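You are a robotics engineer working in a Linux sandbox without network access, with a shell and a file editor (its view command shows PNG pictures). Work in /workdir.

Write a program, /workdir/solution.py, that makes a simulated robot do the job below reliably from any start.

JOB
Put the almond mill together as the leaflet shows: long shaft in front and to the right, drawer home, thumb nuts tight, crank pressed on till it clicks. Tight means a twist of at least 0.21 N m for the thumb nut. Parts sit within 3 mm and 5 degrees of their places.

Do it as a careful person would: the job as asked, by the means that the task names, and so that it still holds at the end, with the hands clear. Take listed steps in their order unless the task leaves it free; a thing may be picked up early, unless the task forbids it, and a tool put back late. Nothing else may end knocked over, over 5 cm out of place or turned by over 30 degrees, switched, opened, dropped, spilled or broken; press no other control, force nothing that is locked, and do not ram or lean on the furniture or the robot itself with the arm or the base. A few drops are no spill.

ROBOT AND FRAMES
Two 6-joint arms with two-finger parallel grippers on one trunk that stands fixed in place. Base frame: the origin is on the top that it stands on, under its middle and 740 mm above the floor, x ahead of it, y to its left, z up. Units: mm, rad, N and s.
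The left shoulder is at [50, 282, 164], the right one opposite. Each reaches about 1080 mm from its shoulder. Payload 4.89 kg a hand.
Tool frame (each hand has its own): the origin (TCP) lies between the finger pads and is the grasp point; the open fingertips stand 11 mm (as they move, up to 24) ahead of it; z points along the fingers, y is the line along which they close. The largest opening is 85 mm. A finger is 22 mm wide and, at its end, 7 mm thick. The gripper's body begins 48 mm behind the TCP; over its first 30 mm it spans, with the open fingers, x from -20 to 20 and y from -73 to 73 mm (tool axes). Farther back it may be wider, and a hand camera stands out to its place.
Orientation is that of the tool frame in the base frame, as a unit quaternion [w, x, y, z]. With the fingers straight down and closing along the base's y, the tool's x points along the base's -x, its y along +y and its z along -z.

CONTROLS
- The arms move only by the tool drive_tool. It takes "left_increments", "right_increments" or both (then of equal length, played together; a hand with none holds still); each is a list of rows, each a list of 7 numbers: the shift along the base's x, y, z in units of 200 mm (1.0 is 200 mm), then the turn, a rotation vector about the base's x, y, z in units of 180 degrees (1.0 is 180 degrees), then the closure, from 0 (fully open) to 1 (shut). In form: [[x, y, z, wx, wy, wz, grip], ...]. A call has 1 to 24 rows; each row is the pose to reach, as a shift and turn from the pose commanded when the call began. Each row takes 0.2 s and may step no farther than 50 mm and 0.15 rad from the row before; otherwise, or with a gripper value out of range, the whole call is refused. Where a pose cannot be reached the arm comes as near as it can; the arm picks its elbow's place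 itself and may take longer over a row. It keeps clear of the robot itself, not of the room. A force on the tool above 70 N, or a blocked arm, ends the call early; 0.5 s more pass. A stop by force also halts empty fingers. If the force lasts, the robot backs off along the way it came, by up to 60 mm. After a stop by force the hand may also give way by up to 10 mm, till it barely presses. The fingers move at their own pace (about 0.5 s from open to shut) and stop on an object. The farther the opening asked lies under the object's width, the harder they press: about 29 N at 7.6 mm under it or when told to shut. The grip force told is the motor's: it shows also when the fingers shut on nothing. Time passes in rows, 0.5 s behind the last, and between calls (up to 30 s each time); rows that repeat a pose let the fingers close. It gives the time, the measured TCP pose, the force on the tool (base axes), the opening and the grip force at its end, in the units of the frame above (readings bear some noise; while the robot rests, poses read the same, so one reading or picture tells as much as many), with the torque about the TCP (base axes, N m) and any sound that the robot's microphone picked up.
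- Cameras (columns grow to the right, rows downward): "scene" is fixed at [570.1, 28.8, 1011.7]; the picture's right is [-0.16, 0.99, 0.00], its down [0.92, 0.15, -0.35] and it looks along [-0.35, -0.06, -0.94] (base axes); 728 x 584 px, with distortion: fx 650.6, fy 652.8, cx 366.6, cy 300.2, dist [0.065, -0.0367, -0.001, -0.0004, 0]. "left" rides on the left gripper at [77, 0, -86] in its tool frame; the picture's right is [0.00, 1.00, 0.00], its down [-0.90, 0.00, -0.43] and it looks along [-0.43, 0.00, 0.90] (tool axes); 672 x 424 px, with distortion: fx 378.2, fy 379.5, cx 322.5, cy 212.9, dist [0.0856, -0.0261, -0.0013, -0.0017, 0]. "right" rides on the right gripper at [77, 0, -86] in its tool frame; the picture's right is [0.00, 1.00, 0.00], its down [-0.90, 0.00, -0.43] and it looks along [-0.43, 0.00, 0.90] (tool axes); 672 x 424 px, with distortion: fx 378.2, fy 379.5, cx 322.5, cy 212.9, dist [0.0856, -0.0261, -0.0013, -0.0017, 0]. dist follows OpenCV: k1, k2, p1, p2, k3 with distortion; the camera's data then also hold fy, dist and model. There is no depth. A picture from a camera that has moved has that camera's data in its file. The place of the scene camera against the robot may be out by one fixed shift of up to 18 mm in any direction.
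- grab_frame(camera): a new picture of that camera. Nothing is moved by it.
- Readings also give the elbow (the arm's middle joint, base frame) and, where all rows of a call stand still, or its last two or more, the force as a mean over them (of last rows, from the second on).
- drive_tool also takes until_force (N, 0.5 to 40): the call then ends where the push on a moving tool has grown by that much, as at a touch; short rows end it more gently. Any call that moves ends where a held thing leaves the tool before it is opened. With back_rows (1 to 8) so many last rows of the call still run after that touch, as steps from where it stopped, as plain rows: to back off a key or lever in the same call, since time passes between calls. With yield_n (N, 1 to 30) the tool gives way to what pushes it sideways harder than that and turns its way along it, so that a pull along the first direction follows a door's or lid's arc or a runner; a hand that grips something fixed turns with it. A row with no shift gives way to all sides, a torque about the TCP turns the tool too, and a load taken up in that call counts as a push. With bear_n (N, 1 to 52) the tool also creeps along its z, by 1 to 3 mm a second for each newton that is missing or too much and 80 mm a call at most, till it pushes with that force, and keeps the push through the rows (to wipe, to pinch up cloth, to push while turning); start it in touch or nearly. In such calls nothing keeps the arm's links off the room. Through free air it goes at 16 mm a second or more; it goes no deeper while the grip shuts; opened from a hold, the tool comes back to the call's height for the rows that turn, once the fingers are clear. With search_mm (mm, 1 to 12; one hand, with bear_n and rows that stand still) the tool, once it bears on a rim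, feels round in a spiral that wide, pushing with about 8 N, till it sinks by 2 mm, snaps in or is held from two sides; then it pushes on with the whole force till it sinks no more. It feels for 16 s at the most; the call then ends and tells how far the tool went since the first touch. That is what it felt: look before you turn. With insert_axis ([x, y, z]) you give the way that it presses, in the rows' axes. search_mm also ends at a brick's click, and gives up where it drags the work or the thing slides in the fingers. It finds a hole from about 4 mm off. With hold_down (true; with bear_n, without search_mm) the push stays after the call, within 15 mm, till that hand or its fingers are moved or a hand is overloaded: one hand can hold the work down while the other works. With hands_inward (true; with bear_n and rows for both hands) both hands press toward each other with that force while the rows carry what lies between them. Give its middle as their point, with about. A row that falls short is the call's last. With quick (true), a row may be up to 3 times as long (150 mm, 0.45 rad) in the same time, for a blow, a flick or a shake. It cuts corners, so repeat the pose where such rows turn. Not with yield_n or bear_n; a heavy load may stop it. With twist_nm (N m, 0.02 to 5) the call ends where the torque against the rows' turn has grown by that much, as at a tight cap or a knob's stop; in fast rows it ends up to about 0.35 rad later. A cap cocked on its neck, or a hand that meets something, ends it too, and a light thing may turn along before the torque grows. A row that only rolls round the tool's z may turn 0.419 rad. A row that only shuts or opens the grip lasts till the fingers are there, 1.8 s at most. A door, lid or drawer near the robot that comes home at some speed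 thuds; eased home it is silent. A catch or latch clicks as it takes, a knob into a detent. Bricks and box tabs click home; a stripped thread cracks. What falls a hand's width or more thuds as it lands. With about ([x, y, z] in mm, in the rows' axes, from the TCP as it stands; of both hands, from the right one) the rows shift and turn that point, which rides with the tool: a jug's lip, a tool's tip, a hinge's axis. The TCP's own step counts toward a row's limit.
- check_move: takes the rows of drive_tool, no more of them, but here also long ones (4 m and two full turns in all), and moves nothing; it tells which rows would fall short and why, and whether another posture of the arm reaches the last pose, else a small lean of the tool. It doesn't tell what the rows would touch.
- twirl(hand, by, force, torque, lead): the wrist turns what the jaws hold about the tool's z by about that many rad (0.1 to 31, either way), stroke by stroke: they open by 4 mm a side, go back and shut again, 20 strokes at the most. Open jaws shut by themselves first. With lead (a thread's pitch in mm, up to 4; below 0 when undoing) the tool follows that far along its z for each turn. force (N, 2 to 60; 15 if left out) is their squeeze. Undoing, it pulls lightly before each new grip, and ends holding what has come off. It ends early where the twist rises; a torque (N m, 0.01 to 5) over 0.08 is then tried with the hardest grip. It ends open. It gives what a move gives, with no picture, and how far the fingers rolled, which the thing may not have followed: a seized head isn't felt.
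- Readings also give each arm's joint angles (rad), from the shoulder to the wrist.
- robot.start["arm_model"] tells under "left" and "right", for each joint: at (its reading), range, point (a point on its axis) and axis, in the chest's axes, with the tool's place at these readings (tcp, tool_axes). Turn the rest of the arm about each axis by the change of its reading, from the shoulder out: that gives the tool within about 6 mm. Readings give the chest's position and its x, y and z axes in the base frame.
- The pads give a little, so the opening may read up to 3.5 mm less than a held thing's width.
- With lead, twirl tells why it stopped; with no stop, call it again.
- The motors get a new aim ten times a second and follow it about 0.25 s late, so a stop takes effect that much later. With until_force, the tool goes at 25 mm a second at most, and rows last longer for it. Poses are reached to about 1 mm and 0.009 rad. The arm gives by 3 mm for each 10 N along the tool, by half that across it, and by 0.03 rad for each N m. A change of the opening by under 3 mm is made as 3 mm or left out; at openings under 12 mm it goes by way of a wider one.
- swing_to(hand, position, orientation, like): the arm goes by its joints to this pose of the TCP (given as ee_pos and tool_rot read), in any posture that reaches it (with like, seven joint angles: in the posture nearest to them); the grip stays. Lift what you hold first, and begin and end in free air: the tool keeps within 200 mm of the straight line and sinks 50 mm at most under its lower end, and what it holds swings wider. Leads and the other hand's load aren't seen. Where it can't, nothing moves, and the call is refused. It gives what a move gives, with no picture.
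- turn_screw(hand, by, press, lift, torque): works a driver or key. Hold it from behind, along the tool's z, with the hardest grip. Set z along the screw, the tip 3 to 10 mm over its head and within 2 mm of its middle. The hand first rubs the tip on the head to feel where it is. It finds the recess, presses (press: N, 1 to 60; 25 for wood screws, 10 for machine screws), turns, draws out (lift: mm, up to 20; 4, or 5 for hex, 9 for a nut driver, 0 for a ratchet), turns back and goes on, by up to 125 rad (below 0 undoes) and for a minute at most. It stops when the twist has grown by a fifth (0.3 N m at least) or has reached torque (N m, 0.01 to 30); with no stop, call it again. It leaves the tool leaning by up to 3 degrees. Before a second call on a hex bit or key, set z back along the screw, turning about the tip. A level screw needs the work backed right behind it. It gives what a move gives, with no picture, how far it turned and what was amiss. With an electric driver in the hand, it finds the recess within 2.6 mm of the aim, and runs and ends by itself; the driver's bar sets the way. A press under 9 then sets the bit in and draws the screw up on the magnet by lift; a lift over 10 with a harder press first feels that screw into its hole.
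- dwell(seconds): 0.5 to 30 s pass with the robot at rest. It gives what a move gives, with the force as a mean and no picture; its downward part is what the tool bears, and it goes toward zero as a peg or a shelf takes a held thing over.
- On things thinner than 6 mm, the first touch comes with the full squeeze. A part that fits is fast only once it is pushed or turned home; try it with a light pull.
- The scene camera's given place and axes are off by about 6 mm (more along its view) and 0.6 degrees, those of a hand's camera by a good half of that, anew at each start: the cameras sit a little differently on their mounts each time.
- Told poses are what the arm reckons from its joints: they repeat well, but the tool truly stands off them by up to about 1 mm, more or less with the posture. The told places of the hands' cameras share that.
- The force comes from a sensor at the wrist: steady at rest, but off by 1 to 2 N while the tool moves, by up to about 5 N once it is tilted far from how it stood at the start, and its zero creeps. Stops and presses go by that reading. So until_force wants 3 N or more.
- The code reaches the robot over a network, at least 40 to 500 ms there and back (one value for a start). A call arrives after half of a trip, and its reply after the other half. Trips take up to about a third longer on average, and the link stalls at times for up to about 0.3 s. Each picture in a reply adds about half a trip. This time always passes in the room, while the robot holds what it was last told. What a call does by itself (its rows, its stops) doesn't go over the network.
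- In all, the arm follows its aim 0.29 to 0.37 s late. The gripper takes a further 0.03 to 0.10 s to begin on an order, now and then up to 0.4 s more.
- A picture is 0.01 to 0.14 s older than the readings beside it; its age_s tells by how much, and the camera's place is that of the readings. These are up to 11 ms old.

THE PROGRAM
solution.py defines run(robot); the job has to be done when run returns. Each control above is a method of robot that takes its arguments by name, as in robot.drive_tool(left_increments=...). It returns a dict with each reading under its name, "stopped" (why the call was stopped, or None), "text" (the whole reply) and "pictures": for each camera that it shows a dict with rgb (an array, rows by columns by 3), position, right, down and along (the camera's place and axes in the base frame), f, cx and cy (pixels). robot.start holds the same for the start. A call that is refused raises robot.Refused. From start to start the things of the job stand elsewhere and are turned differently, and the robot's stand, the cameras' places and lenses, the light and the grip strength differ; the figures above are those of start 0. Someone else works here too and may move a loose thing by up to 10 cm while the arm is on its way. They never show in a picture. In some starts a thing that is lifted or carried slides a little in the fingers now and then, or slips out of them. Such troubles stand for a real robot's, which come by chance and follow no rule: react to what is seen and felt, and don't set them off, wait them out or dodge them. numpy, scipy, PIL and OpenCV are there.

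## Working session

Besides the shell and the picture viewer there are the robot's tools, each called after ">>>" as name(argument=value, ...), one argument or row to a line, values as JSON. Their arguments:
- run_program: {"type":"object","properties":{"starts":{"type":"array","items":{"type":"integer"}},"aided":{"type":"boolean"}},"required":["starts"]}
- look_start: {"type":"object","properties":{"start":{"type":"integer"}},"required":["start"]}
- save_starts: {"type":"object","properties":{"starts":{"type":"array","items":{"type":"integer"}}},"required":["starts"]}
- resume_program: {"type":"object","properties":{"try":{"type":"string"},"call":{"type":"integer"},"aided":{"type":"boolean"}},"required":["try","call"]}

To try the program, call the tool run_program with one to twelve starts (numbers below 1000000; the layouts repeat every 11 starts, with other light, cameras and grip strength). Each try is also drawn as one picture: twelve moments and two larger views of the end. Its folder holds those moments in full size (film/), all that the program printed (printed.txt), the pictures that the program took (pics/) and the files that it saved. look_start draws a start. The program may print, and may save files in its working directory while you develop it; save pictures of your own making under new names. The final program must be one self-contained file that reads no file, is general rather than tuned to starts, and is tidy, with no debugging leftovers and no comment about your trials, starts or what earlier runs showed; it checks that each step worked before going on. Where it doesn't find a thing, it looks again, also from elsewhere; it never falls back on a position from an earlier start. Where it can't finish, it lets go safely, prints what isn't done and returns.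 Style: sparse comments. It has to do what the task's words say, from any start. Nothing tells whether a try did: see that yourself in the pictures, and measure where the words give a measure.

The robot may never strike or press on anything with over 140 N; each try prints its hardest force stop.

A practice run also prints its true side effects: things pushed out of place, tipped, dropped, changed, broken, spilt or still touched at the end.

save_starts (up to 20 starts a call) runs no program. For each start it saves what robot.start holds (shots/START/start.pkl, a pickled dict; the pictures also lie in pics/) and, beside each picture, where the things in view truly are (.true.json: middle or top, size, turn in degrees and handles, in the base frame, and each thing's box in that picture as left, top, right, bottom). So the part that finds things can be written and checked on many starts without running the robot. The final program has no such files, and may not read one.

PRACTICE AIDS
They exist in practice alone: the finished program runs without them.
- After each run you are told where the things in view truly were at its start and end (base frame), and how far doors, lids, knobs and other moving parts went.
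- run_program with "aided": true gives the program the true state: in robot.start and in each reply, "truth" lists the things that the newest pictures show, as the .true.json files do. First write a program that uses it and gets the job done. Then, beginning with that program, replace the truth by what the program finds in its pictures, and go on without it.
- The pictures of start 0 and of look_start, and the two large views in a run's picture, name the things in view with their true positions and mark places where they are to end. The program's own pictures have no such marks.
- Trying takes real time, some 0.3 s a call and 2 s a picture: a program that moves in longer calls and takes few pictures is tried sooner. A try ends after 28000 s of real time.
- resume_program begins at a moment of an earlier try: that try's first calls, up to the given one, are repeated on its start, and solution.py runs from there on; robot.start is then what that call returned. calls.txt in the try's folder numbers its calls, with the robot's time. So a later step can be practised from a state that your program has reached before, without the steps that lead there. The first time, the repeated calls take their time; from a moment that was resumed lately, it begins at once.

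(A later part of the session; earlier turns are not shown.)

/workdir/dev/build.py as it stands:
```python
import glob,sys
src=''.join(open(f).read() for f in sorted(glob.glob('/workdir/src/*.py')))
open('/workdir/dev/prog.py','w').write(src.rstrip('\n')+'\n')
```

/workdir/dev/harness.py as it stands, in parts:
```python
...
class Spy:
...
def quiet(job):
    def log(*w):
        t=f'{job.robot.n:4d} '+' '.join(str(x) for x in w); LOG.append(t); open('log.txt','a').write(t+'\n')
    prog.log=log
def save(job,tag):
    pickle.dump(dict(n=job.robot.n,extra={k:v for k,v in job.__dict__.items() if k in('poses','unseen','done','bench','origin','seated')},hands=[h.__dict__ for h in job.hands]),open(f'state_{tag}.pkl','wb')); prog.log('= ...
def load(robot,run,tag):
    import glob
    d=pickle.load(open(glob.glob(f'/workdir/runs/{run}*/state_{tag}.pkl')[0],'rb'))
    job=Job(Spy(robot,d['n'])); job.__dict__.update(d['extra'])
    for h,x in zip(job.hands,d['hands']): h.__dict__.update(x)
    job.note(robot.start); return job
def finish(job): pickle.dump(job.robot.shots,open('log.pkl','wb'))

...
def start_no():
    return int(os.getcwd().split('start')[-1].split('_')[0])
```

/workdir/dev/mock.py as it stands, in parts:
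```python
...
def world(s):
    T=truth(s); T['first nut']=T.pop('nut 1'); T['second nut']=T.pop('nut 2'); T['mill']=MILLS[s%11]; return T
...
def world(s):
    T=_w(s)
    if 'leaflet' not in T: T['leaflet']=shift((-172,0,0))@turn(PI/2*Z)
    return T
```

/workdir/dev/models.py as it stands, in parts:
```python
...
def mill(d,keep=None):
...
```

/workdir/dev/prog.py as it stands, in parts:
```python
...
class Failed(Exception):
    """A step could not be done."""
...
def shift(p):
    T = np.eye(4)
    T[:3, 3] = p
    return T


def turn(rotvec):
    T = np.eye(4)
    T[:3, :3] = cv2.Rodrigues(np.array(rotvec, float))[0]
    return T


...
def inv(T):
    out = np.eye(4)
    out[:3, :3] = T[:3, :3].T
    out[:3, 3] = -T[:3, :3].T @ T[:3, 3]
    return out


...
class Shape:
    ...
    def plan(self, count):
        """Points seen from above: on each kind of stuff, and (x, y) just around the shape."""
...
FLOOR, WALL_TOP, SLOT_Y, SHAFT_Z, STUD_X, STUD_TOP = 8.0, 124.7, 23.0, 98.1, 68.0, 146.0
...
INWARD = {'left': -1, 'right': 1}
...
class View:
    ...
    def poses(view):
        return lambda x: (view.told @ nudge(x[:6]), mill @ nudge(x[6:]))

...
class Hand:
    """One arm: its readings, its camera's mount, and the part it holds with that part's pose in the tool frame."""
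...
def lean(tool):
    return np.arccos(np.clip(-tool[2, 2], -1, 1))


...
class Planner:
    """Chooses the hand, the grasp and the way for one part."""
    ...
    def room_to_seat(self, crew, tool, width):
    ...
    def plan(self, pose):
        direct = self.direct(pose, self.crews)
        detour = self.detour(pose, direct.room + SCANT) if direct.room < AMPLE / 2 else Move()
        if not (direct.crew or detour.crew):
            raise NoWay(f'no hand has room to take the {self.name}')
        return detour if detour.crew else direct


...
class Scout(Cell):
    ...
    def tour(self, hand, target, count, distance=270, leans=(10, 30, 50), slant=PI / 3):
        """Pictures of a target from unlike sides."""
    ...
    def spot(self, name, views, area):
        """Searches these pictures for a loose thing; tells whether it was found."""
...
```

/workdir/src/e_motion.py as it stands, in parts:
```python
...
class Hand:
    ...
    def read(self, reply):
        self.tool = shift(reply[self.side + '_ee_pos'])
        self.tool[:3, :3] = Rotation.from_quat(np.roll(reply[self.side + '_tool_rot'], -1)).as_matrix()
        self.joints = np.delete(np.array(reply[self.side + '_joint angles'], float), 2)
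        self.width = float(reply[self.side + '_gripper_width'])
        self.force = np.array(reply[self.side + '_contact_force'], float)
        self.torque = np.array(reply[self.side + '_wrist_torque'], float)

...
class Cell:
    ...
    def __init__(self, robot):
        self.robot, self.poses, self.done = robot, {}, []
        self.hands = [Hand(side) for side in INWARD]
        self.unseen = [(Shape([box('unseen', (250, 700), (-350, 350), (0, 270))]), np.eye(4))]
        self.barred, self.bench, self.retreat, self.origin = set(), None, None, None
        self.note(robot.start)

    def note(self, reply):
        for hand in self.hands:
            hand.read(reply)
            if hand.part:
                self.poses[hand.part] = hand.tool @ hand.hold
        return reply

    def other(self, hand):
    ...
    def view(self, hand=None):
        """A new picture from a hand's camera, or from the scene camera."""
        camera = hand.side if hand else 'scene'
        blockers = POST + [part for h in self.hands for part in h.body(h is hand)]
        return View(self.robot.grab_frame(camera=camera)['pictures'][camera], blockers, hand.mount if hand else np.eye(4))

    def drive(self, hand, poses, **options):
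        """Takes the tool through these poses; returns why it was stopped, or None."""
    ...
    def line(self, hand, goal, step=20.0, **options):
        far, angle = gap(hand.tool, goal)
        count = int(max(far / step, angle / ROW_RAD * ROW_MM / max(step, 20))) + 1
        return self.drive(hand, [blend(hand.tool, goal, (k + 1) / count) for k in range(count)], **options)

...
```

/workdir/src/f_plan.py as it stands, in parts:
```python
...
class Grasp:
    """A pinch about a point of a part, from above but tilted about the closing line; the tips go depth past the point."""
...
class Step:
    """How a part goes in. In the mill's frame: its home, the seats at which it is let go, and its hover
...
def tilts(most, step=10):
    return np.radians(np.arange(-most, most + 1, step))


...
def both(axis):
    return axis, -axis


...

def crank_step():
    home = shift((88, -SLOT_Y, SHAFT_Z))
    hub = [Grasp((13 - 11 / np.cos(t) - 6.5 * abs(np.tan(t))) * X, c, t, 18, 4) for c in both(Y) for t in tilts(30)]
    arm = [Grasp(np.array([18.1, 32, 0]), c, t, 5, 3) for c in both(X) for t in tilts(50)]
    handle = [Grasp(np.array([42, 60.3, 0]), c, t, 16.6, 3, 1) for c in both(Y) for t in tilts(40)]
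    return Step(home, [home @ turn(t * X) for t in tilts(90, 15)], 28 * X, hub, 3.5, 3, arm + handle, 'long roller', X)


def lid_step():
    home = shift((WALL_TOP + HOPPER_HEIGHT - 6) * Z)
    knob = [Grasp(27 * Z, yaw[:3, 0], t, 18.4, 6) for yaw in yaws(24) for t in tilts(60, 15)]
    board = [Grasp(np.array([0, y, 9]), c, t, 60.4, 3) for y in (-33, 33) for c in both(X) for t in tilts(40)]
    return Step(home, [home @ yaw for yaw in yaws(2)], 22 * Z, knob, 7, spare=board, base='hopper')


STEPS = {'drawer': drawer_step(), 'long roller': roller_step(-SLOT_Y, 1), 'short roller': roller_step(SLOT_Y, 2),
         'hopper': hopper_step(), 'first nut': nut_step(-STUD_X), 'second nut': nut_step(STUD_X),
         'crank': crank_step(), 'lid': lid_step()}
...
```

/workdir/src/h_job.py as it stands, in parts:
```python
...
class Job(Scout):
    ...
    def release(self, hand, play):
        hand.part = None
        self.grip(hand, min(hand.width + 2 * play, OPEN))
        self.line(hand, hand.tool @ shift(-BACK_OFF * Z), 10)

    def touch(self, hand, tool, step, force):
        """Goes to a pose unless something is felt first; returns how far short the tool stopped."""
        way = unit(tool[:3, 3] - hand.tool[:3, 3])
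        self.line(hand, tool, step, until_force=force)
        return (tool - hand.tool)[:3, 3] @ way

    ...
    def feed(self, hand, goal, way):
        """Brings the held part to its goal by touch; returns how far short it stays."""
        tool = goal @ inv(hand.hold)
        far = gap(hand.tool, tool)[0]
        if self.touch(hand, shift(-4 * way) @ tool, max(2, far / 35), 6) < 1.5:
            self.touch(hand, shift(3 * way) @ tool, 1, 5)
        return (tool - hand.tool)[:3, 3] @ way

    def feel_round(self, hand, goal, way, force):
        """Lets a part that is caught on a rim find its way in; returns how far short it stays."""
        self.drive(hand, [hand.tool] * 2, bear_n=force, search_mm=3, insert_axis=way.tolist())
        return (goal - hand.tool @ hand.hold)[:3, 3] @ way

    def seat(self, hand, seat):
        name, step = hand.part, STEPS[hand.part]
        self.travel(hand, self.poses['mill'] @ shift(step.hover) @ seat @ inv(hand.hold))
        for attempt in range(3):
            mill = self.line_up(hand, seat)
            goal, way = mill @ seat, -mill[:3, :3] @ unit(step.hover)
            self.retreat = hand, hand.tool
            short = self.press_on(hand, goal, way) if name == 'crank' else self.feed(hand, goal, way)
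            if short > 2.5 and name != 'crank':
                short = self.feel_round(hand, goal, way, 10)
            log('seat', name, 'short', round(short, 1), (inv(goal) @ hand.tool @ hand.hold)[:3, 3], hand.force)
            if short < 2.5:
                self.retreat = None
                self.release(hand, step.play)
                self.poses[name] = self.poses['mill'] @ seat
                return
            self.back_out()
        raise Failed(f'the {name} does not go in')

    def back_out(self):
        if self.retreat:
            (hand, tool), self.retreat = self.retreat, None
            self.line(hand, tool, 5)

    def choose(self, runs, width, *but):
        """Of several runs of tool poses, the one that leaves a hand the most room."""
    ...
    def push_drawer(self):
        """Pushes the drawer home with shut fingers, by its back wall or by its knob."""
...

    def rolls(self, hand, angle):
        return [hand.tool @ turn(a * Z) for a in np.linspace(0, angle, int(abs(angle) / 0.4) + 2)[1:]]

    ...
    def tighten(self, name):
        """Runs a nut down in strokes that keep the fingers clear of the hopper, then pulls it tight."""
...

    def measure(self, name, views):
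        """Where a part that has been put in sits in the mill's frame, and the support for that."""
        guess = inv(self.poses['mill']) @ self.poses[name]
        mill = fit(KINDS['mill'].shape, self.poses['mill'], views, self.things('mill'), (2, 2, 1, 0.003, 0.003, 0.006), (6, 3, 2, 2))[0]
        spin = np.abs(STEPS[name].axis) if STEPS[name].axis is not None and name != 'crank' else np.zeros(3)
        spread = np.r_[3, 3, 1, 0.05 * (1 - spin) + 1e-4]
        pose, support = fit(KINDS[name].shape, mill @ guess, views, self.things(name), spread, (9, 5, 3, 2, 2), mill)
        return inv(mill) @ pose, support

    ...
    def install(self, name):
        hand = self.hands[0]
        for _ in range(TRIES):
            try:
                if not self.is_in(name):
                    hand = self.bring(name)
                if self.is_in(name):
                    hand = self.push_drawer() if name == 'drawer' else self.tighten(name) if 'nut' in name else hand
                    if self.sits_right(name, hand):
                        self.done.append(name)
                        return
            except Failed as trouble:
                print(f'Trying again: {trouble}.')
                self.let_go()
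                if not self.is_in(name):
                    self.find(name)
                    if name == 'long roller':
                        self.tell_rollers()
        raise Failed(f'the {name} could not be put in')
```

>>> resume_program(
  try="022_start4",
  call=357,
)

```text
start 4: the program ran to its end; ended at 847 s after 57 calls; force stops 0; side effects: am hopper is still touched; am crank is still touched; picture: runs/023_start4/film.png
truly, at the start (base frame, mm): flour drawer middle [45.0, 130.0, 21.0], turned -60.0 degrees; short shaft roller middle [250.0, -199.0, 30.0], turned 2.0 degrees; long shaft roller middle [166.0, -224.0, 30.0], turned 17.0 degrees; mill hopper middle [226.0, 232.0, 28.0], turned -116.0 degrees; hopper lid middle [23.0, 293.0, 17.0], turned -127.0 degrees; thumb nut middle [91.0, -115.0, 9.0], turned -64.0 degrees; thumb nut middle [37.0, -125.0, 9.0], turned -57.0 degrees; mill crank middle [19.0, -271.0, 9.0], turned -30.0 degrees; leaflet middle [440.0, 22.0, 133.0], turned -96.0 degrees; roller rest middle [208.0, -200.0, 7.0], turned -89.0 degrees
truly, at the end (base frame, mm): flour drawer middle [155.0, 11.0, 29.0], turned -90.0 degrees; short shaft roller middle [187.0, 11.0, 98.0], turned 0.0 degrees; long shaft roller middle [143.0, -12.0, 98.0], turned 180.0 degrees; mill hopper middle [166.0, 9.0, 153.0], turned 90.0 degrees; hopper lid middle [23.0, 293.0, 17.0], turned -127.0 degrees; thumb nut middle [165.0, -58.0, 137.0], turned 177.0 degrees; thumb nut middle [165.0, 78.0, 137.0], turned -172.0 degrees; mill crank middle [168.0, -109.0, 83.0], turned 0.0 degrees; roller rest middle [208.0, -200.0, 7.0], turned -89.0 degrees; leaflet middle [440.0, 22.0, 133.0], turned -96.0 degrees
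== state second_nut call 357 t 728.6
```

```bash
cd /workdir; cat runs/023_start4/log.txt | cut -c1-190 | head -90
```

```text
 357 plan crank right [330. 310. 330.] room 5.0 tilt 20 spot
 360 close look crank [-0.01  0.29  0.14] 0.2 0.66
 364 grip 17.9 [0.  0.1 1.5] [-0.56  0.03  0.13] 0.5 0.61
 369 plan crank right [330. 310. 330.] room 3.0 tilt 30 41
 372 close look crank [-0.34 -0.63  0.79] 0.1 0.81
 376 grip 17.9 [-0.6  0.6  0.7] [-0.09 -0.63  0.45] 0.9 0.6
 381   held (array([-0.4 ,  0.24,  1.36]), array([-0.26,  0.14,  0.14]), 0.72) (array([-0.44,  0.29,  1.43]), array([-0.39,  0.28,  0.08]), 0.7)
 381   mill [0.15 0.39 0.52] 0.57
 381   base [ 1.28  0.06 -0.  ] [-0.   -0.01 -0.1 ] 0.48
 383   held (array([ 0.03,  0.04, -0.36]), array([-0.08,  0.1 , -0.03]), 0.7) (array([-0.16,  0.12, -0.17]), array([-0.19,  0.13, -0.13]), 0.69)
 383   mill [-0.17  0.35  0.65] 0.62
 383   base [ 1.33  0.26 -0.06] [0.   0.01 0.01] 0.59
 384 == state crankhover call 384 t 818.5
 385 near [107.19 -22.59  99.19] F [-1.  -1.1 -0.6] T [ 0.13 -0.1  -0.02] w 17.9
 387 0 [106.29 -22.88  98.89] F [-1.2 -1.2 -0.4] T [ 0.16 -0.14 -0.01] w 17.9
 388 1 [104.29 -23.38  98.79] F [-0.7 -1.3 -0.8] T [ 0.14 -0.04 -0.05] w 17.9
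 389 2 [102.79 -22.58  98.49] F [-0.4 -1.  -0.2] T [ 0.14 -0.05 -0.05] w 17.9
 390 3 [101.52 -23.11  98.49] F [-0.1 -0.1 -0.1] T [ 0.12 -0.14  0.02] w 17.9
 392 4 [100.05 -22.79  98.56] F [-0.6 -1.2 -0.9] T [ 0.16 -0.08 -0.05] w 17.9
 393 5 [ 98.65 -22.49  98.96] F [ 0.1 -2.2 -1.2] T [ 0.21 -0.08 -0.08] w 17.9
 394 6 [ 96.83 -23.06  98.16] F [-0.1 -0.6 -0.7] T [ 0.16 -0.15  0.01] w 17.9
 395 7 [ 95.69 -23.23  98.86] F [ 0.1 -0.3 -1.4] T [ 0.09 -0.05  0.01] w 17.9
 397 8 [ 94.44 -22.78  98.47] F [ 0.9 -0.1 -1.8] T [0.03 0.03 0.  ] w 17.9
 398 9 [ 92.29 -23.37  99.19] F [-0.3 -0.7 -2. ] T [ 0.08 -0.03 -0.02] w 17.9
 399 10 [ 91.2  -22.78  98.59] F [-1.  -1.2 -1.4] T [ 0.14 -0.2   0.09] w 17.9
 400 11 [ 90.78 -22.89  98.66] F [ 4.1 -1.5 -0.9] T [ 0.13 -0.15  0.2 ] w 17.9
 402 12 [ 90.59 -22.75  98.35] F [11.8  -1.51  0.7 ] T [ 0.22 -0.26  0.19] w 17.9
 403 13 [ 90.54 -22.8   98.6 ] F [15.2  -0.81 -0.6 ] T [ 0.22 -0.38  0.24] w 17.9
 404 14 [ 90.39 -23.06  98.11] F [18.7   0.08 -0.3 ] T [ 0.09 -0.4   0.28] w 17.9
 405   [405] extra {'heard': 'snap'}
 405 15 [ 89.28 -23.17  97.98] F [22.3  -0.42 -1.2 ] T [ 0.15 -0.49  0.29] w 17.9
 407 16 [ 88.45 -22.97  97.96] F [23.   -0.82 -0.7 ] T [ 0.21 -0.57  0.29] w 17.9
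 408 17 [ 87.45 -22.97  97.86] F [23.2  -0.42 -1.3 ] T [ 0.11 -0.5   0.3 ] w 17.9
 409 18 [ 85.75 -22.97  97.66] F [24.7  -0.42 -2.2 ] T [ 0.09 -0.45  0.3 ] w 17.9
 410 19 [ 85.61 -22.88  97.74] F [31.2   0.57 -4.5 ] T [ 0.1  -0.41  0.31] w 17.9
 412 20 [ 85.55 -23.01  97.64] F [35.7   0.67 -2.3 ] T [ 0.04 -0.46  0.42] w 17.9
```

```bash
cd /workdir && cat dev/mont.py; ls runs/023_start4/pics | tail -20; python3 dev/mont.py 023_start4 '[-10,-9,-8,-6,-5,-4,-2,-1]' "dict(cols=2)"
```

```text
import sys,glob,os
from PIL import Image, ImageDraw
def mont(files,out,cols=2,crop=None,scale=1):
    ims=[Image.open(f).convert('RGB') if isinstance(f,str) else f for f in files]
    if crop: ims=[i.crop(crop) for i in ims]
    if scale!=1: ims=[i.resize((int(i.width*scale),int(i.height*scale)),Image.LANCZOS) for i in ims]
    w=max(i.width for i in ims); h=max(i.height for i in ims)
    W=Image.new('RGB',(w*cols,h*((len(ims)+cols-1)//cols)))
    for k,(i,f) in enumerate(zip(ims,files)):
        if isinstance(f,str): ImageDraw.Draw(i).text((3,3),os.path.basename(f),fill=(255,255,0))
        W.paste(i,((k%cols)*w,(k//cols)*h))
    W.save(out)
if __name__=='__main__':
    run=sys.argv[1]; fs=sorted(f for f in glob.glob(f'/workdir/runs/{run}*/pics/*.png') if not os.path.basename(f).startswith('000'))
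    idx=eval(sys.argv[2]); kw=eval(sys.argv[3]) if len(sys.argv)>3 else {}
    mont([fs[i] for i in idx],kw.pop('out','/tmp/a.png'),**kw); print(len(fs))
433_right.json
433_right.png
435_right.json
435_right.png
438_right.json
438_right.png
443_right.json
443_right.png
448_right.json
448_right.png
453_right.json
453_right.png
458_right.json
458_right.png
463_right.json
463_right.png
465_right.json
465_right.png
466_scene.json
466_scene.png
15
```

View /workdir/runs/023_start4/film.png

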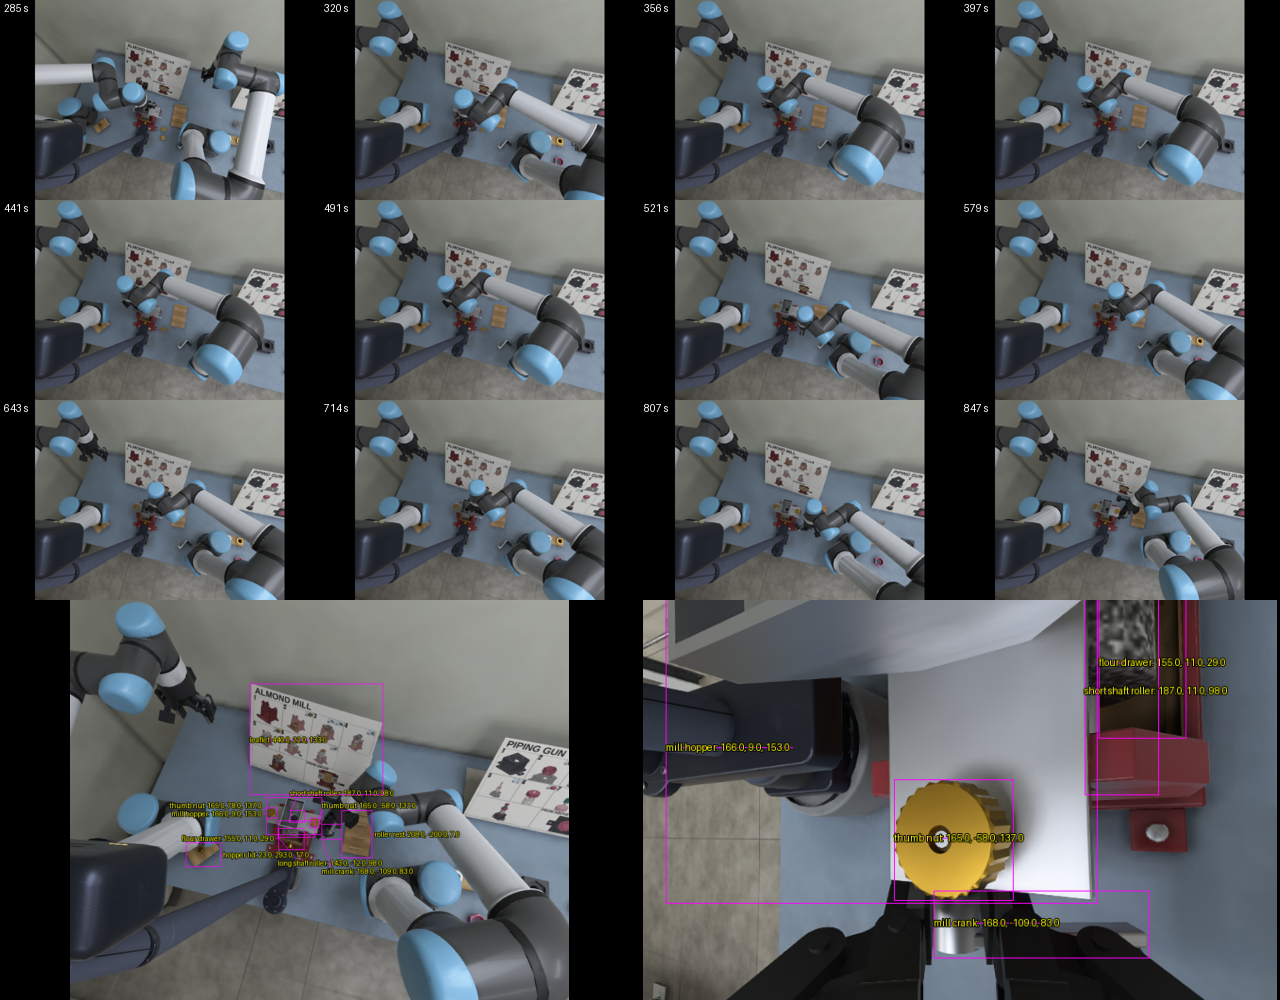

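View /tmp/a.png

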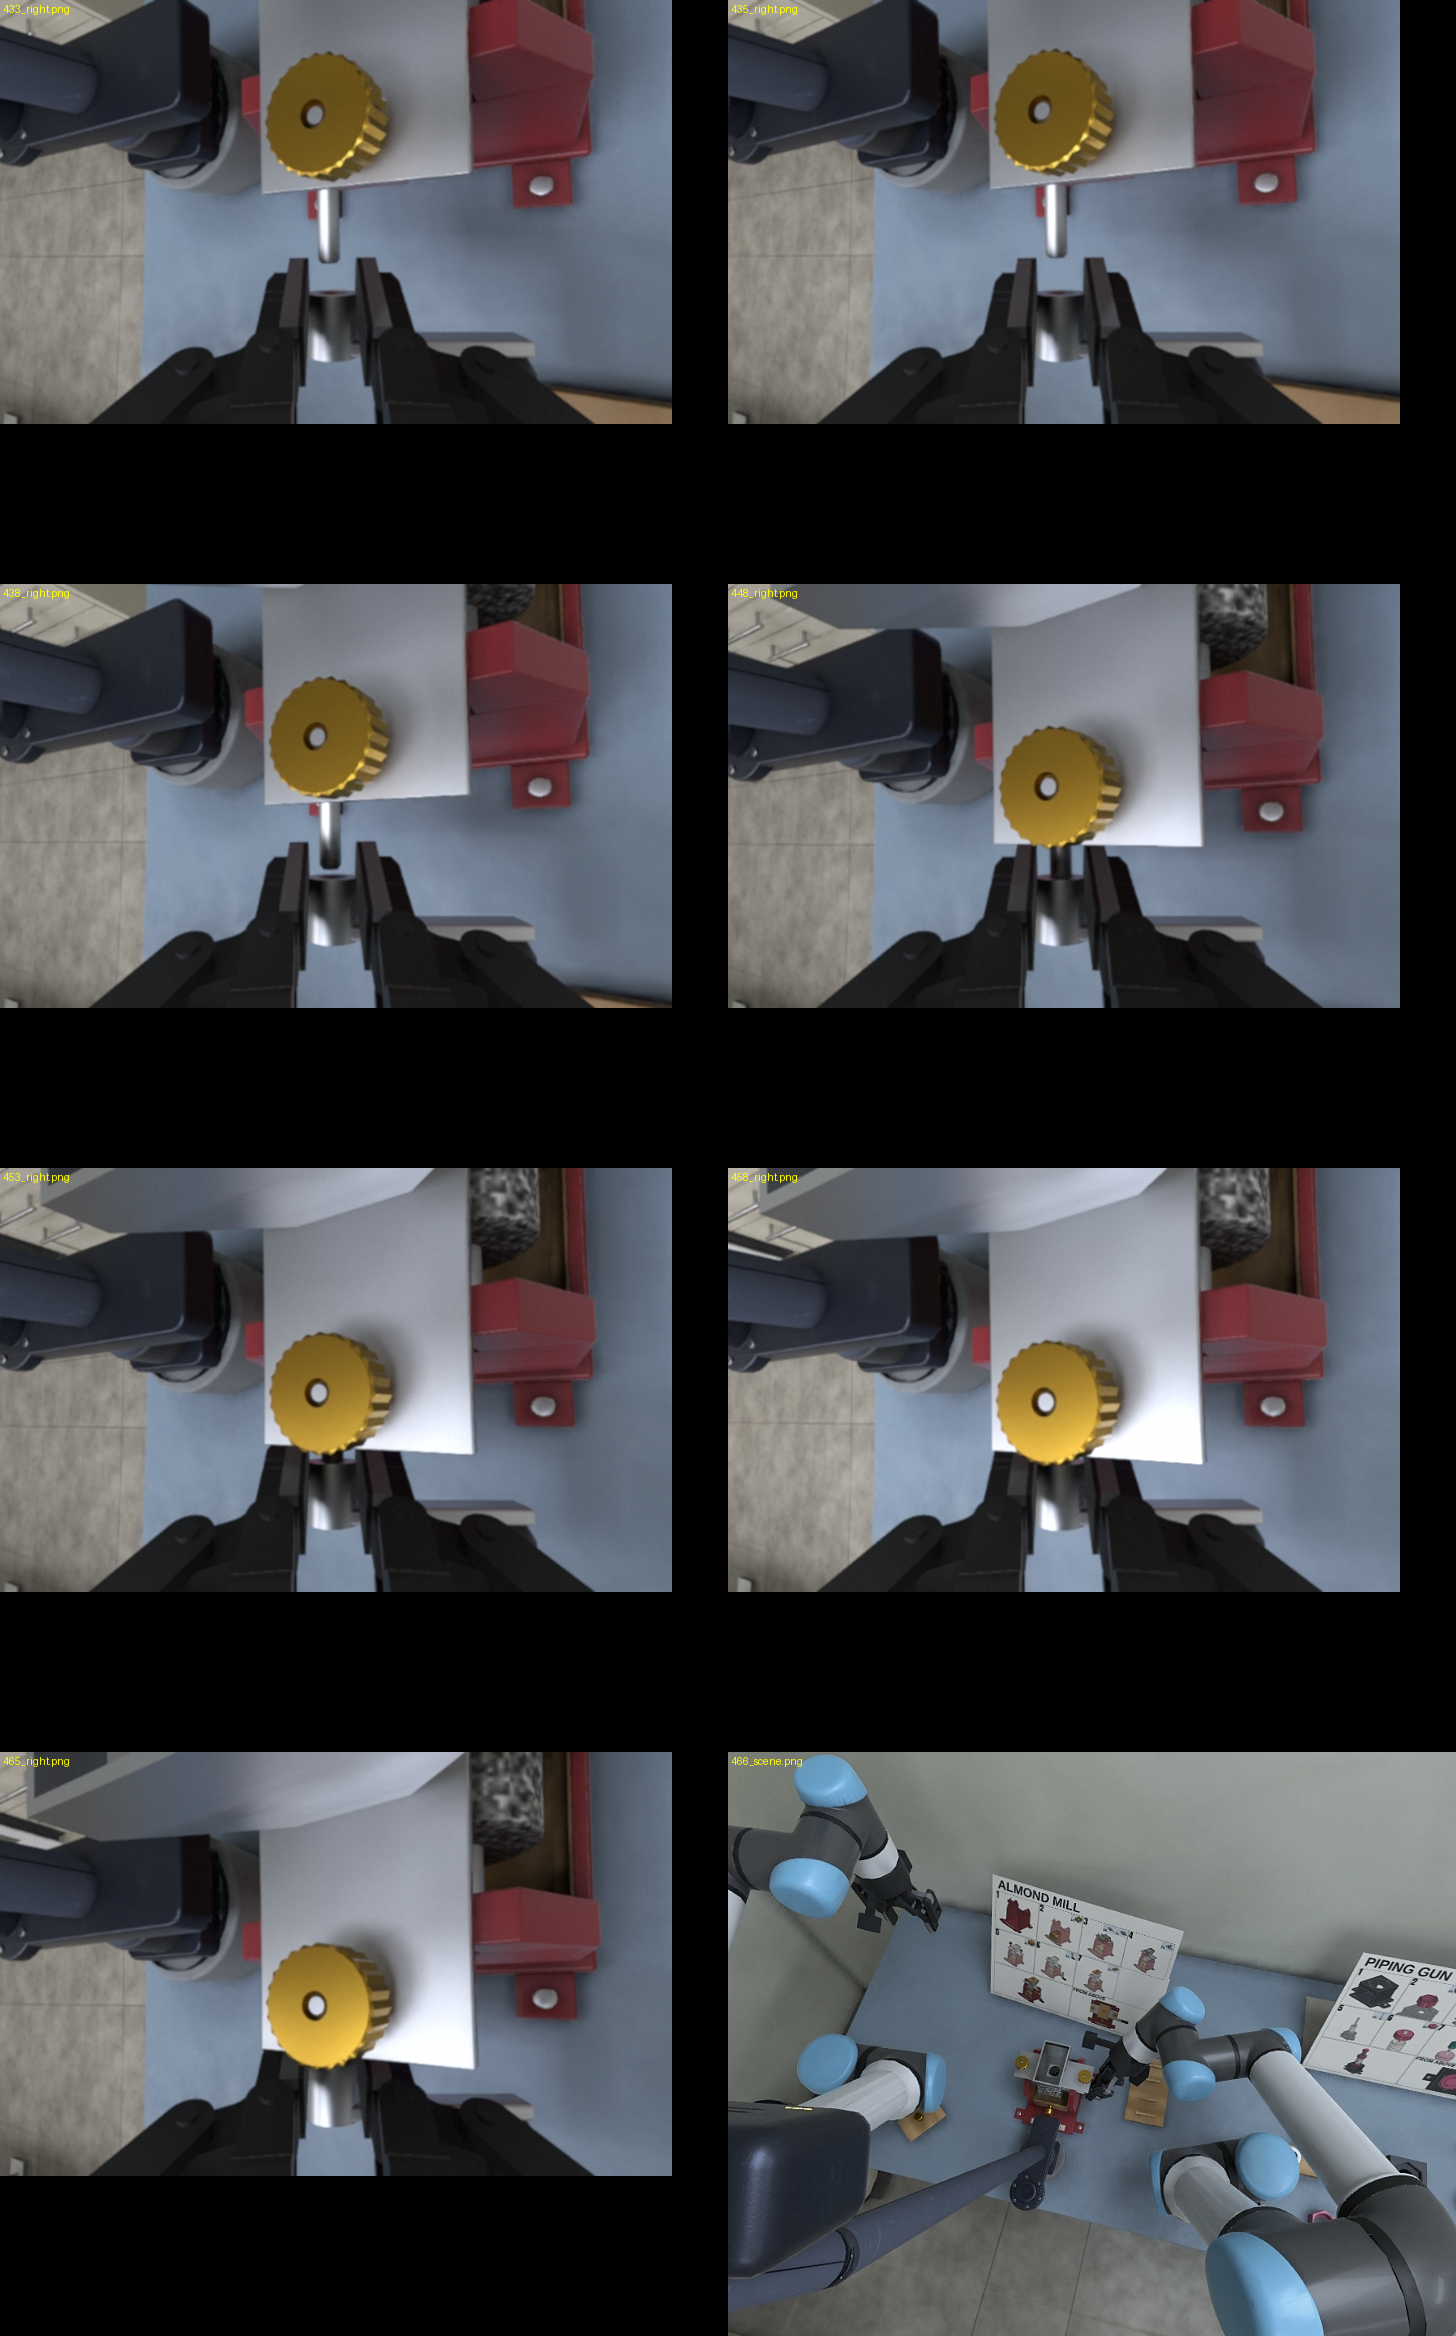

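```bash
cd /workdir && python3 - <<'E'
import pickle,glob,numpy as np
for f in sorted(glob.glob('runs/0[12]*_start*/log.pkl')):
    try: sh=pickle.load(open(f,'rb'))
    except Exception as e: continue
    ff=[max(s[2].get('left_finger_force',0),s[2].get('right_finger_force',0)) for s in sh if len(s)>2 and isinstance(s[2],dict)]
    if ff and max(ff)>5: print(f,max(ff))
E
python3 - <<'E'
s=open('/workdir/src/h_job.py').read()
s=s.replace("""            short = self.press_on(hand, goal, way) if name == 'crank' else self.feed(hand, goal, way)
            if short > 2.5 and name != 'crank':
                short = self.feel_round(hand, goal, way, 10)
            log('seat', name, 'short', round(short, 1), (inv(goal) @ hand.tool @ hand.hold)[:3, 3], hand.force)
            if short < 2.5:
                self.retreat = None
""","""            short = self.feed(hand, goal, way)
            if short > 3:
                short = self.feel_round(hand, goal, way, 10)
            log('seat', name, 'short', round(short, 1), (inv(goal) @ hand.tool @ hand.hold)[:3, 3], hand.force)
            if short < 3:
                if name == 'crank':
                    self.press(hand, way)
                self.retreat = None
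""")
s=s.replace("""    def seat(self, hand, seat):""",'''    def press(self, hand, way):
        """Pushes in small steps till the crank clicks, the push is hard or the fingers slide; then eases off."""
        start, slack, firm = hand.tool, hand.force, np.inf
        self.heard.clear()
        for pushed in np.arange(1.5, 18, 1.5):
            self.drive(hand, [shift(1.5 * way) @ hand.tool])
            push, gone = (slack - hand.force) @ way, (hand.tool - start)[:3, 3] @ way
            log('  press', pushed, round(push, 1), round(gone, 1), self.heard)
            firm = min(firm, gone) if push > 8 else firm
            self.clicked = any(word in sound for sound in self.heard for word in ('snap', 'click'))
            if self.clicked or push > 35 or gone > firm + 2.5:
                break
        self.drive(hand, [shift((gone - pushed) * way) @ hand.tool])

    def seat(self, hand, seat):''')
s=s.replace("""    def rolls(self, hand, angle):""",'''    def push_crank(self):
        """Presses the crank home with shut fingers against the end of its hub."""
        home = self.poses['mill'] @ STEPS['crank'].home
        runs = [[home @ Grasp(x * X, c, 0, 0, 7).tool for x in (42, 30)] for c in both(Y)]
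        hand, (start, end) = self.choose(runs, 0, 'crank')
        if self.touch(hand, start, 4, 6) > 2 or self.touch(hand, end, 1.5, 4) > 6:
            raise Failed('the fingers did not get to the crank')
        self.press(hand, -home[:3, 0])
        self.line(hand, start)
        self.back_out()
        if not self.clicked:
            raise Failed('the crank did not click')
        return hand

    def rolls(self, hand, angle):''')
s=s.replace("""                    hand = self.push_drawer() if name == 'drawer' else self.tighten(name) if 'nut' in name else hand
""","""                    hand = self.fasten(name) or hand
""")
s=s.replace("""    def measure(self, name, views):""",'''    def fasten(self, name):
        """What a part needs after it is let go; returns the hand that did it, if any."""
        if name == 'drawer':
            return self.push_drawer()
        if name == 'crank' and not self.clicked:
            return self.push_crank()
        return self.tighten(name) if 'nut' in name else None

    def measure(self, name, views):''')
open('/workdir/src/h_job.py','w').write(s)
s=open('/workdir/src/e_motion.py').read()
s=s.replace("""        self.barred, self.bench, self.retreat, self.origin = set(), None, None, None
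""","""        self.barred, self.bench, self.retreat, self.origin = set(), None, None, None
        self.heard, self.clicked = [], False
""")
s=s.replace("""                self.poses[hand.part] = hand.tool @ hand.hold
        return reply""","""                self.poses[hand.part] = hand.tool @ hand.hold
        self.heard.append(str(reply.get('heard')))
        return reply""")
open('/workdir/src/e_motion.py','w').write(s)
s=open('/workdir/src/f_plan.py').read()
s=s.replace("shift((88, -SLOT_Y, SHAFT_Z))","shift((90.3, -SLOT_Y, SHAFT_Z))")
open('/workdir/src/f_plan.py','w').write(s)
E
cd /workdir; python3 dev/build.py
cat > solution.py <<'E'
import sys; sys.path.insert(0,'/workdir/dev')
from harness import *
def run(robot):
    job=load(robot,f'023_start{start_no()}','crankhover'); quiet(job)
    try:
        hand=job.hands[1]; goal,way=job.seated['goal'],job.seated['way']; goal=shift(-2.3*way)@goal
        short=job.feed(hand,goal,way); prog.log('short',short,hand.force)
        job.release(hand,3.5); job.poses['crank']=goal
        job.view(hand); job.robot.dwell(seconds=3); job.view(hand)
        job.push_crank(); job.view(hand); 
        for v in job.tour(hand,goal[:3,3]-20*Z,2): pass
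        save(job,'crank')
    finally: finish(job)
E
```

```text
runs/012_start8/log.pkl 36.0
runs/013_start8/log.pkl 35.8
runs/018_start0/log.pkl 25.8
runs/018_start4/log.pkl 38.2
runs/019_start0/log.pkl 25.8
runs/019_start4/log.pkl 42.1
runs/020_start0/log.pkl 29.2
runs/020_start3/log.pkl 38.5
runs/020_start4/log.pkl 41.9
runs/020_start5/log.pkl 31.2
runs/021_start4/log.pkl 42.4
runs/022_start4/log.pkl 42.4
runs/023_start4/log.pkl 42.3
```

>>> resume_program(
  try="023_start4",
  call=384,
)

```text
start 4: the program crashed; ended at 862 s after 25 calls; force stops 0; side effects: none; picture: runs/024_start4/film.png
truly, at the start (base frame, mm): flour drawer middle [45.0, 130.0, 21.0], turned -60.0 degrees; short shaft roller middle [250.0, -199.0, 30.0], turned 2.0 degrees; long shaft roller middle [166.0, -224.0, 30.0], turned 17.0 degrees; mill hopper middle [226.0, 232.0, 28.0], turned -116.0 degrees; hopper lid middle [23.0, 293.0, 17.0], turned -127.0 degrees; thumb nut middle [91.0, -115.0, 9.0], turned -64.0 degrees; thumb nut middle [37.0, -125.0, 9.0], turned -57.0 degrees; mill crank middle [19.0, -271.0, 9.0], turned -30.0 degrees; leaflet middle [440.0, 22.0, 133.0], turned -96.0 degrees; roller rest middle [208.0, -200.0, 7.0], turned -89.0 degrees
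truly, at the end (base frame, mm): flour drawer middle [155.0, 11.0, 29.0], turned -90.0 degrees; short shaft roller middle [187.0, 11.0, 98.0], turned 0.0 degrees; long shaft roller middle [143.0, -12.0, 98.0], turned 180.0 degrees; mill hopper middle [166.0, 9.0, 153.0], turned 90.0 degrees; hopper lid middle [23.0, 293.0, 17.0], turned -127.0 degrees; thumb nut middle [165.0, -58.0, 137.0], turned 177.0 degrees; thumb nut middle [165.0, 78.0, 137.0], turned -172.0 degrees; mill crank middle [56.0, -126.0, 9.0], turned 31.0 degrees; roller rest middle [208.0, -200.0, 7.0], turned -89.0 degrees; leaflet middle [440.0, 22.0, 133.0], turned -96.0 degrees; round nozzle middle [125.0, -524.0, 22.0], turned -90.0 degrees
Traceback (most recent call last):
  File "solution.py", line 10, in run
    job.push_crank(); job.view(hand);
    ~~~~~~~~~~~~~~^^
  File "/workdir/dev/prog.py", line 1511, in push_crank
    raise Failed('the crank did not click')
prog.Failed: the crank did not click
```

```bash
cd /workdir; cat runs/024_start4/log.txt | cut -c1-190 | head -90; python3 dev/mont.py 024_start4 '[-5,-4,-3,-2,-1]' "dict(cols=2)"
```

```text
 386 short -0.6161257019477947 [-0.8 -0.6 -1.5]
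 391 choose right 5.0
 396   press 1.5 0.2 0.9 ['None']
 397   press 3.0 -0.2 3.0 ['None', 'None']
 398   press 4.5 0.2 3.8 ['None', 'None', 'None']
 399   press 6.0 0.6 6.1 ['None', 'None', 'None', 'None']
 400   press 7.5 3.8 6.2 ['None', 'None', 'None', 'None', 'None']
 401   press 9.0 7.2 6.3 ['None', 'None', 'None', 'None', 'None', 'None']
 402   press 10.5 15.1 6.4 ['None', 'None', 'None', 'None', 'None', 'None', 'None']
 403   press 12.0 19.1 6.4 ['None', 'None', 'None', 'None', 'None', 'None', 'None', 'None']
 404   press 13.5 26.9 6.5 ['None', 'None', 'None', 'None', 'None', 'None', 'None', 'None', 'None']
 405   press 15.0 30.2 6.6 ['None', 'None', 'None', 'None', 'None', 'None', 'None', 'None', 'None', 'None']
 406   press 16.5 37.6 6.7 ['None', 'None', 'None', 'None', 'None', 'None', 'None', 'None', 'None', 'None', 'None']Traceback (most recent call last):
  File "/workdir/dev/mont.py", line 16, in <module>
    mont([fs[i] for i in idx],kw.pop('out','/tmp/a.png'),**kw); print(len(fs))
          ~~^^^
IndexError: list index out of range
```

```bash
cd /workdir && python3 dev/mont.py 024_start4 '[-2,-1]' "dict(cols=2)"; ls runs/024_start4/film
```

```text
2
00_728s.png
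01_728s.png
02_769s.png
03_769s.png
04_769s.png
05_812s.png
06_812s.png
07_856s.png
08_856s.png
09_856s.png
10_862s.png
11_862s.png
```

View /tmp/a.png

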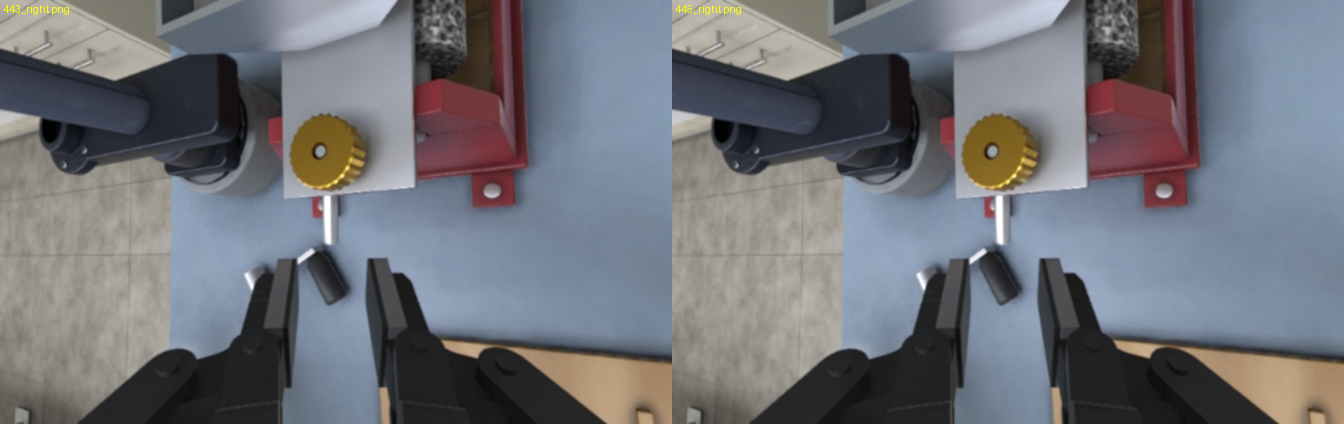

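```bash
cd /workdir && cat /tmp/p.py; cat dev/mock.py; python3 - <<'E'
s=open('/workdir/src/h_job.py').read()
a=s.index("    def push_crank"); b=s.index("    def rolls(")
s=s[:a]+s[b:]
s=s.replace("""        if name == 'crank' and not self.clicked:
            return self.push_crank()
""","")
a=s.index("    def press(self"); b=s.index("    def seat(self")
s=s[:a]+'''    def press(self, hand, way):
        """Pushes in small steps, then eases off; tells whether the part clicked home."""
        start, slack = hand.tool, hand.force
        for pushed in np.arange(1.5, 18, 1.5):
            self.drive(hand, [shift(1.5 * way) @ hand.tool])
            push, gone = (slack - hand.force) @ way, (hand.tool - start)[:3, 3] @ way
            log('  press', pushed, round(push, 1), round(gone, 1), hand.force, hand.torque, hand.width, self.reply.get('heard'))
            clicked = any(word in str(self.reply.get('heard')) for word in ('snap', 'click'))
            if clicked or push > 35 or gone > 7:
                break
        self.drive(hand, [shift((gone - pushed) * way) @ hand.tool])
        return clicked

'''+s[b:]
s=s.replace("""            if short < 3:
                if name == 'crank':
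                    self.press(hand, way)
""","""            if short < 3 and (name != 'crank' or self.press(hand, way)):
""")
open('/workdir/src/h_job.py','w').write(s)
s=open('/workdir/src/e_motion.py').read()
s=s.replace("""        self.heard, self.clicked = [], False
""","").replace("""        self.heard.append(str(reply.get('heard')))
""","")
open('/workdir/src/e_motion.py','w').write(s)
s=open('/workdir/src/f_plan.py').read()
a=s.index("def crank_step"); b=s.index("def lid_step")
s=s[:a]+'''def crank_step():
    """Held by the faces of its arm, so that the push does not rest on friction."""
    home = shift((90.3, -SLOT_Y, SHAFT_Z))
    arm = [Grasp(np.array([18.1, y, 0]), c, t, 5, 4.5 * np.cos(t) ** 2, (y - 23) / 2)
           for y in (23, 26, 30) for c in both(X) for t in tilts(50)]
    ends = [Grasp(np.array([x, y, 0]), c, t, width, 3, 1)
            for x, y, width in ((1, 0, 18), (42, 60.3, 16.6)) for c in both(Y) for t in tilts(40)]
    return Step(home, [home @ turn(t * X) for t in tilts(90, 15)], 28 * X, arm, 4, 4, ends, 'long roller', X)


'''+s[b:]
open('/workdir/src/f_plan.py','w').write(s)
E
python3 dev/build.py
```

```text
import sys; sys.path.insert(0,'/workdir/dev')
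from mock import *
import prog,time
hands=[Hand(s) for s in INWARD]
def desc(m):
    return f"{m.crew.hand.side[0]}{m.crew.cost and PARKS.index(tuple(int(abs(v)) for v in m.crew.park[:3,3]))} r{m.room:.1f} t{np.degrees(lean(m.grasp.tool)):.0f}"+(f" s{np.degrees(lean(m.seat@m.grasp.tool)):.0f}" if m.seat is not None else f" ->{m.spot[:2,3].round()}")
for s in eval(sys.argv[1]):
    W=world(s); mill=W['mill']; out=[]
    P=np.array([W[n][:2,3] for n in STEPS]); bench=np.c_[P.min(0),P.max(0)]
    for name,step in STEPS.items():
        t=time.time(); o=name[:2]+' '
        for k in range(3):
            try: m=Planner(name,W,hands,bench,set()).plan(W[name])
            except NoWay: o+='NONE'; break
            o+=desc(m)+' '
            if m.seat is not None: break
            W[name]=m.spot
        out.append(o+'%.0fs'%(time.time()-t))
        W[name]=mill@step.home
        if name=='crank': W[name]=W[name]@turn(-PI/2*X)
    print(s,' | '.join(out),flush=True)
import sys; sys.path.insert(0,'/workdir/dev')
from data import *
class Mock:
    Refused=RuntimeError
    def __init__(s,start):
        s.start=pickle.load(open(f'/workdir/shots/{start}/start.pkl','rb')); s.r={k:v for k,v in s.start.items() if k not in('pictures','truth')}; s.r['stopped']=None; s.rows=0; s.calls=0
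    def drive_tool(s,**a):
        s.calls+=1
        for h in INWARD:
            rows=a.get(h+'_increments')
            if not rows: continue
            assert len(rows)<=24
            T0=tool_of(s.r,h); P=T0
            for r in rows:
                T=turn(np.array(r[3:6])*PI)@T0; T[:3,3]=T0[:3,3]+200*np.array(r[:3]); d,an=gap(P,T); assert d<=50 and an<=.15,(d,an); P=T; s.rows+=1
            q=reach(h,P); s.r=dict(s.r); s.r[h+'_ee_pos']=P[:3,3]; s.r[h+'_tool_rot']=np.roll(Rotation.from_matrix(P[:3,:3]).as_quat(),1); s.r[h+'_joint angles']=np.insert(q,2,0); s.r[h+'_gripper_width']=max(85*(1-rows[-1][6]),3)
        return s.r
MILLS=pickle.load(open('/workdir/dev/mills.pkl','rb'))
def world(s):
    T=truth(s); T['first nut']=T.pop('nut 1'); T['second nut']=T.pop('nut 2'); T['mill']=MILLS[s%11]; return T
_w=world
def world(s):
    T=_w(s)
    if 'leaflet' not in T: T['leaflet']=shift((-172,0,0))@turn(PI/2*Z)
    return T
```

```bash
cd /workdir && cat > dev/plan_crank.py <<'E'
import sys; sys.path.insert(0,'/workdir/dev')
from mock import *
import prog,time
np.set_printoptions(precision=1,suppress=True)
hands=[Hand(s) for s in INWARD]
for s in eval(sys.argv[1]):
    W=world(s); mill=W['mill']
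    P=np.array([W[n][:2,3] for n in STEPS]); bench=np.c_[P.min(0)+35,P.max(0)-25]
    for name in list(STEPS)[:6]: W[name]=mill@STEPS[name].home
    t=time.time(); o=''
    for k in range(3):
        try: m=Planner('crank',W,hands,bench,set()).plan(W['crank'])
        except NoWay: o+='NONE'; break
        g=m.grasp.tool; o+=f"{m.crew.hand.side[0]}{m.crew.cost} r{m.room:.1f} g{g[:3,3]} tilt{np.degrees(lean(g)):.0f} "
        if m.seat is not None:
            T=m.seat@g; o+=f"seat z{T[:3,2]} cam{T[:3,0]} arm{m.seat[:3,1]} room {Planner('crank',W,hands,bench,set()).room_to_seat(m.crew,T,5):.1f}"; break
        o+=f"-> {m.spot[:2,3]} | "; W['crank']=m.spot
    print(s,o,'%.0fs'%(time.time()-t),flush=True)
E
export OMP_NUM_THREADS=1; (python3 dev/plan_crank.py "[0,1,2,3,4]" > /tmp/o1 &  python3 dev/plan_crank.py "[5,6,7,8,9,10]" > /tmp/o2; wait); cat /tmp/o1 /tmp/o2
```

```text
0 l0.0 r5.0 g[18.1 22.5 19.8] tilt10 seat z[ 0.   0.6 -0.8] cam[0.  0.8 0.6] arm[0.  0.9 0.5] room 7.4 1s
1 r0.0 r3.1 g[18.1 16.  16.7] tilt40 seat z[ 0.   0.9 -0.3] cam[ 0.  -0.3 -0.9] arm[0.  0.9 0.5] room 6.2 3s
2 r0.0 r3.1 g[18.1 16.  16.7] tilt40 seat z[ 0.   0.9 -0.3] cam[0.  0.3 0.9] arm[0.  0.9 0.5] room 6.2 3s
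3 l0.0 r5.0 g[18.1 26.  20. ] tilt0 seat z[ 0.   0.5 -0.9] cam[0.  0.9 0.5] arm[0.  0.9 0.5] room 5.8 0s
4 r0.0 r4.6 g[18.1 19.5 18.3] tilt30 seat z[ 0.   0.9 -0.5] cam[0.  0.5 0.9] arm[0.  0.9 0.5] room 4.2 3s
5 l1.5 r4.0 g[18.1 44.  16.7] tilt40 seat z[ 0.   0.1 -1. ] cam[0.  1.  0.1] arm[0.  0.7 0.7] room 7.8 3s
6 r0.0 r4.0 g[18.1 44.  16.7] tilt40 seat z[ 0.   0.1 -1. ] cam[0.  1.  0.1] arm[0.  0.7 0.7] room 7.8 2s
7 r0.0 r3.3 g[18.1 40.3 14.5] tilt50 seat z[ 0.  -0.1 -1. ] cam[ 0.  -1.   0.1] arm[0.  0.7 0.7] room 7.6 1s
8 l1.5 r4.6 g[18.1 33.5 18.3] tilt30 seat z[ 0.  0. -1.] cam[0. 1. 0.] arm[0.  0.9 0.5] room 4.0 1s
9 l1.5 r4.3 g[18.1 37.  16.7] tilt40 seat z[ 0.   0.1 -1. ] cam[0.  1.  0.1] arm[0.  0.7 0.7] room 7.4 2s
10 r0.0 r4.6 g[18.1 19.5 18.3] tilt30 seat z[ 0.   0.9 -0.5] cam[0.  0.5 0.9] arm[0.  0.9 0.5] room 4.2 3s
```

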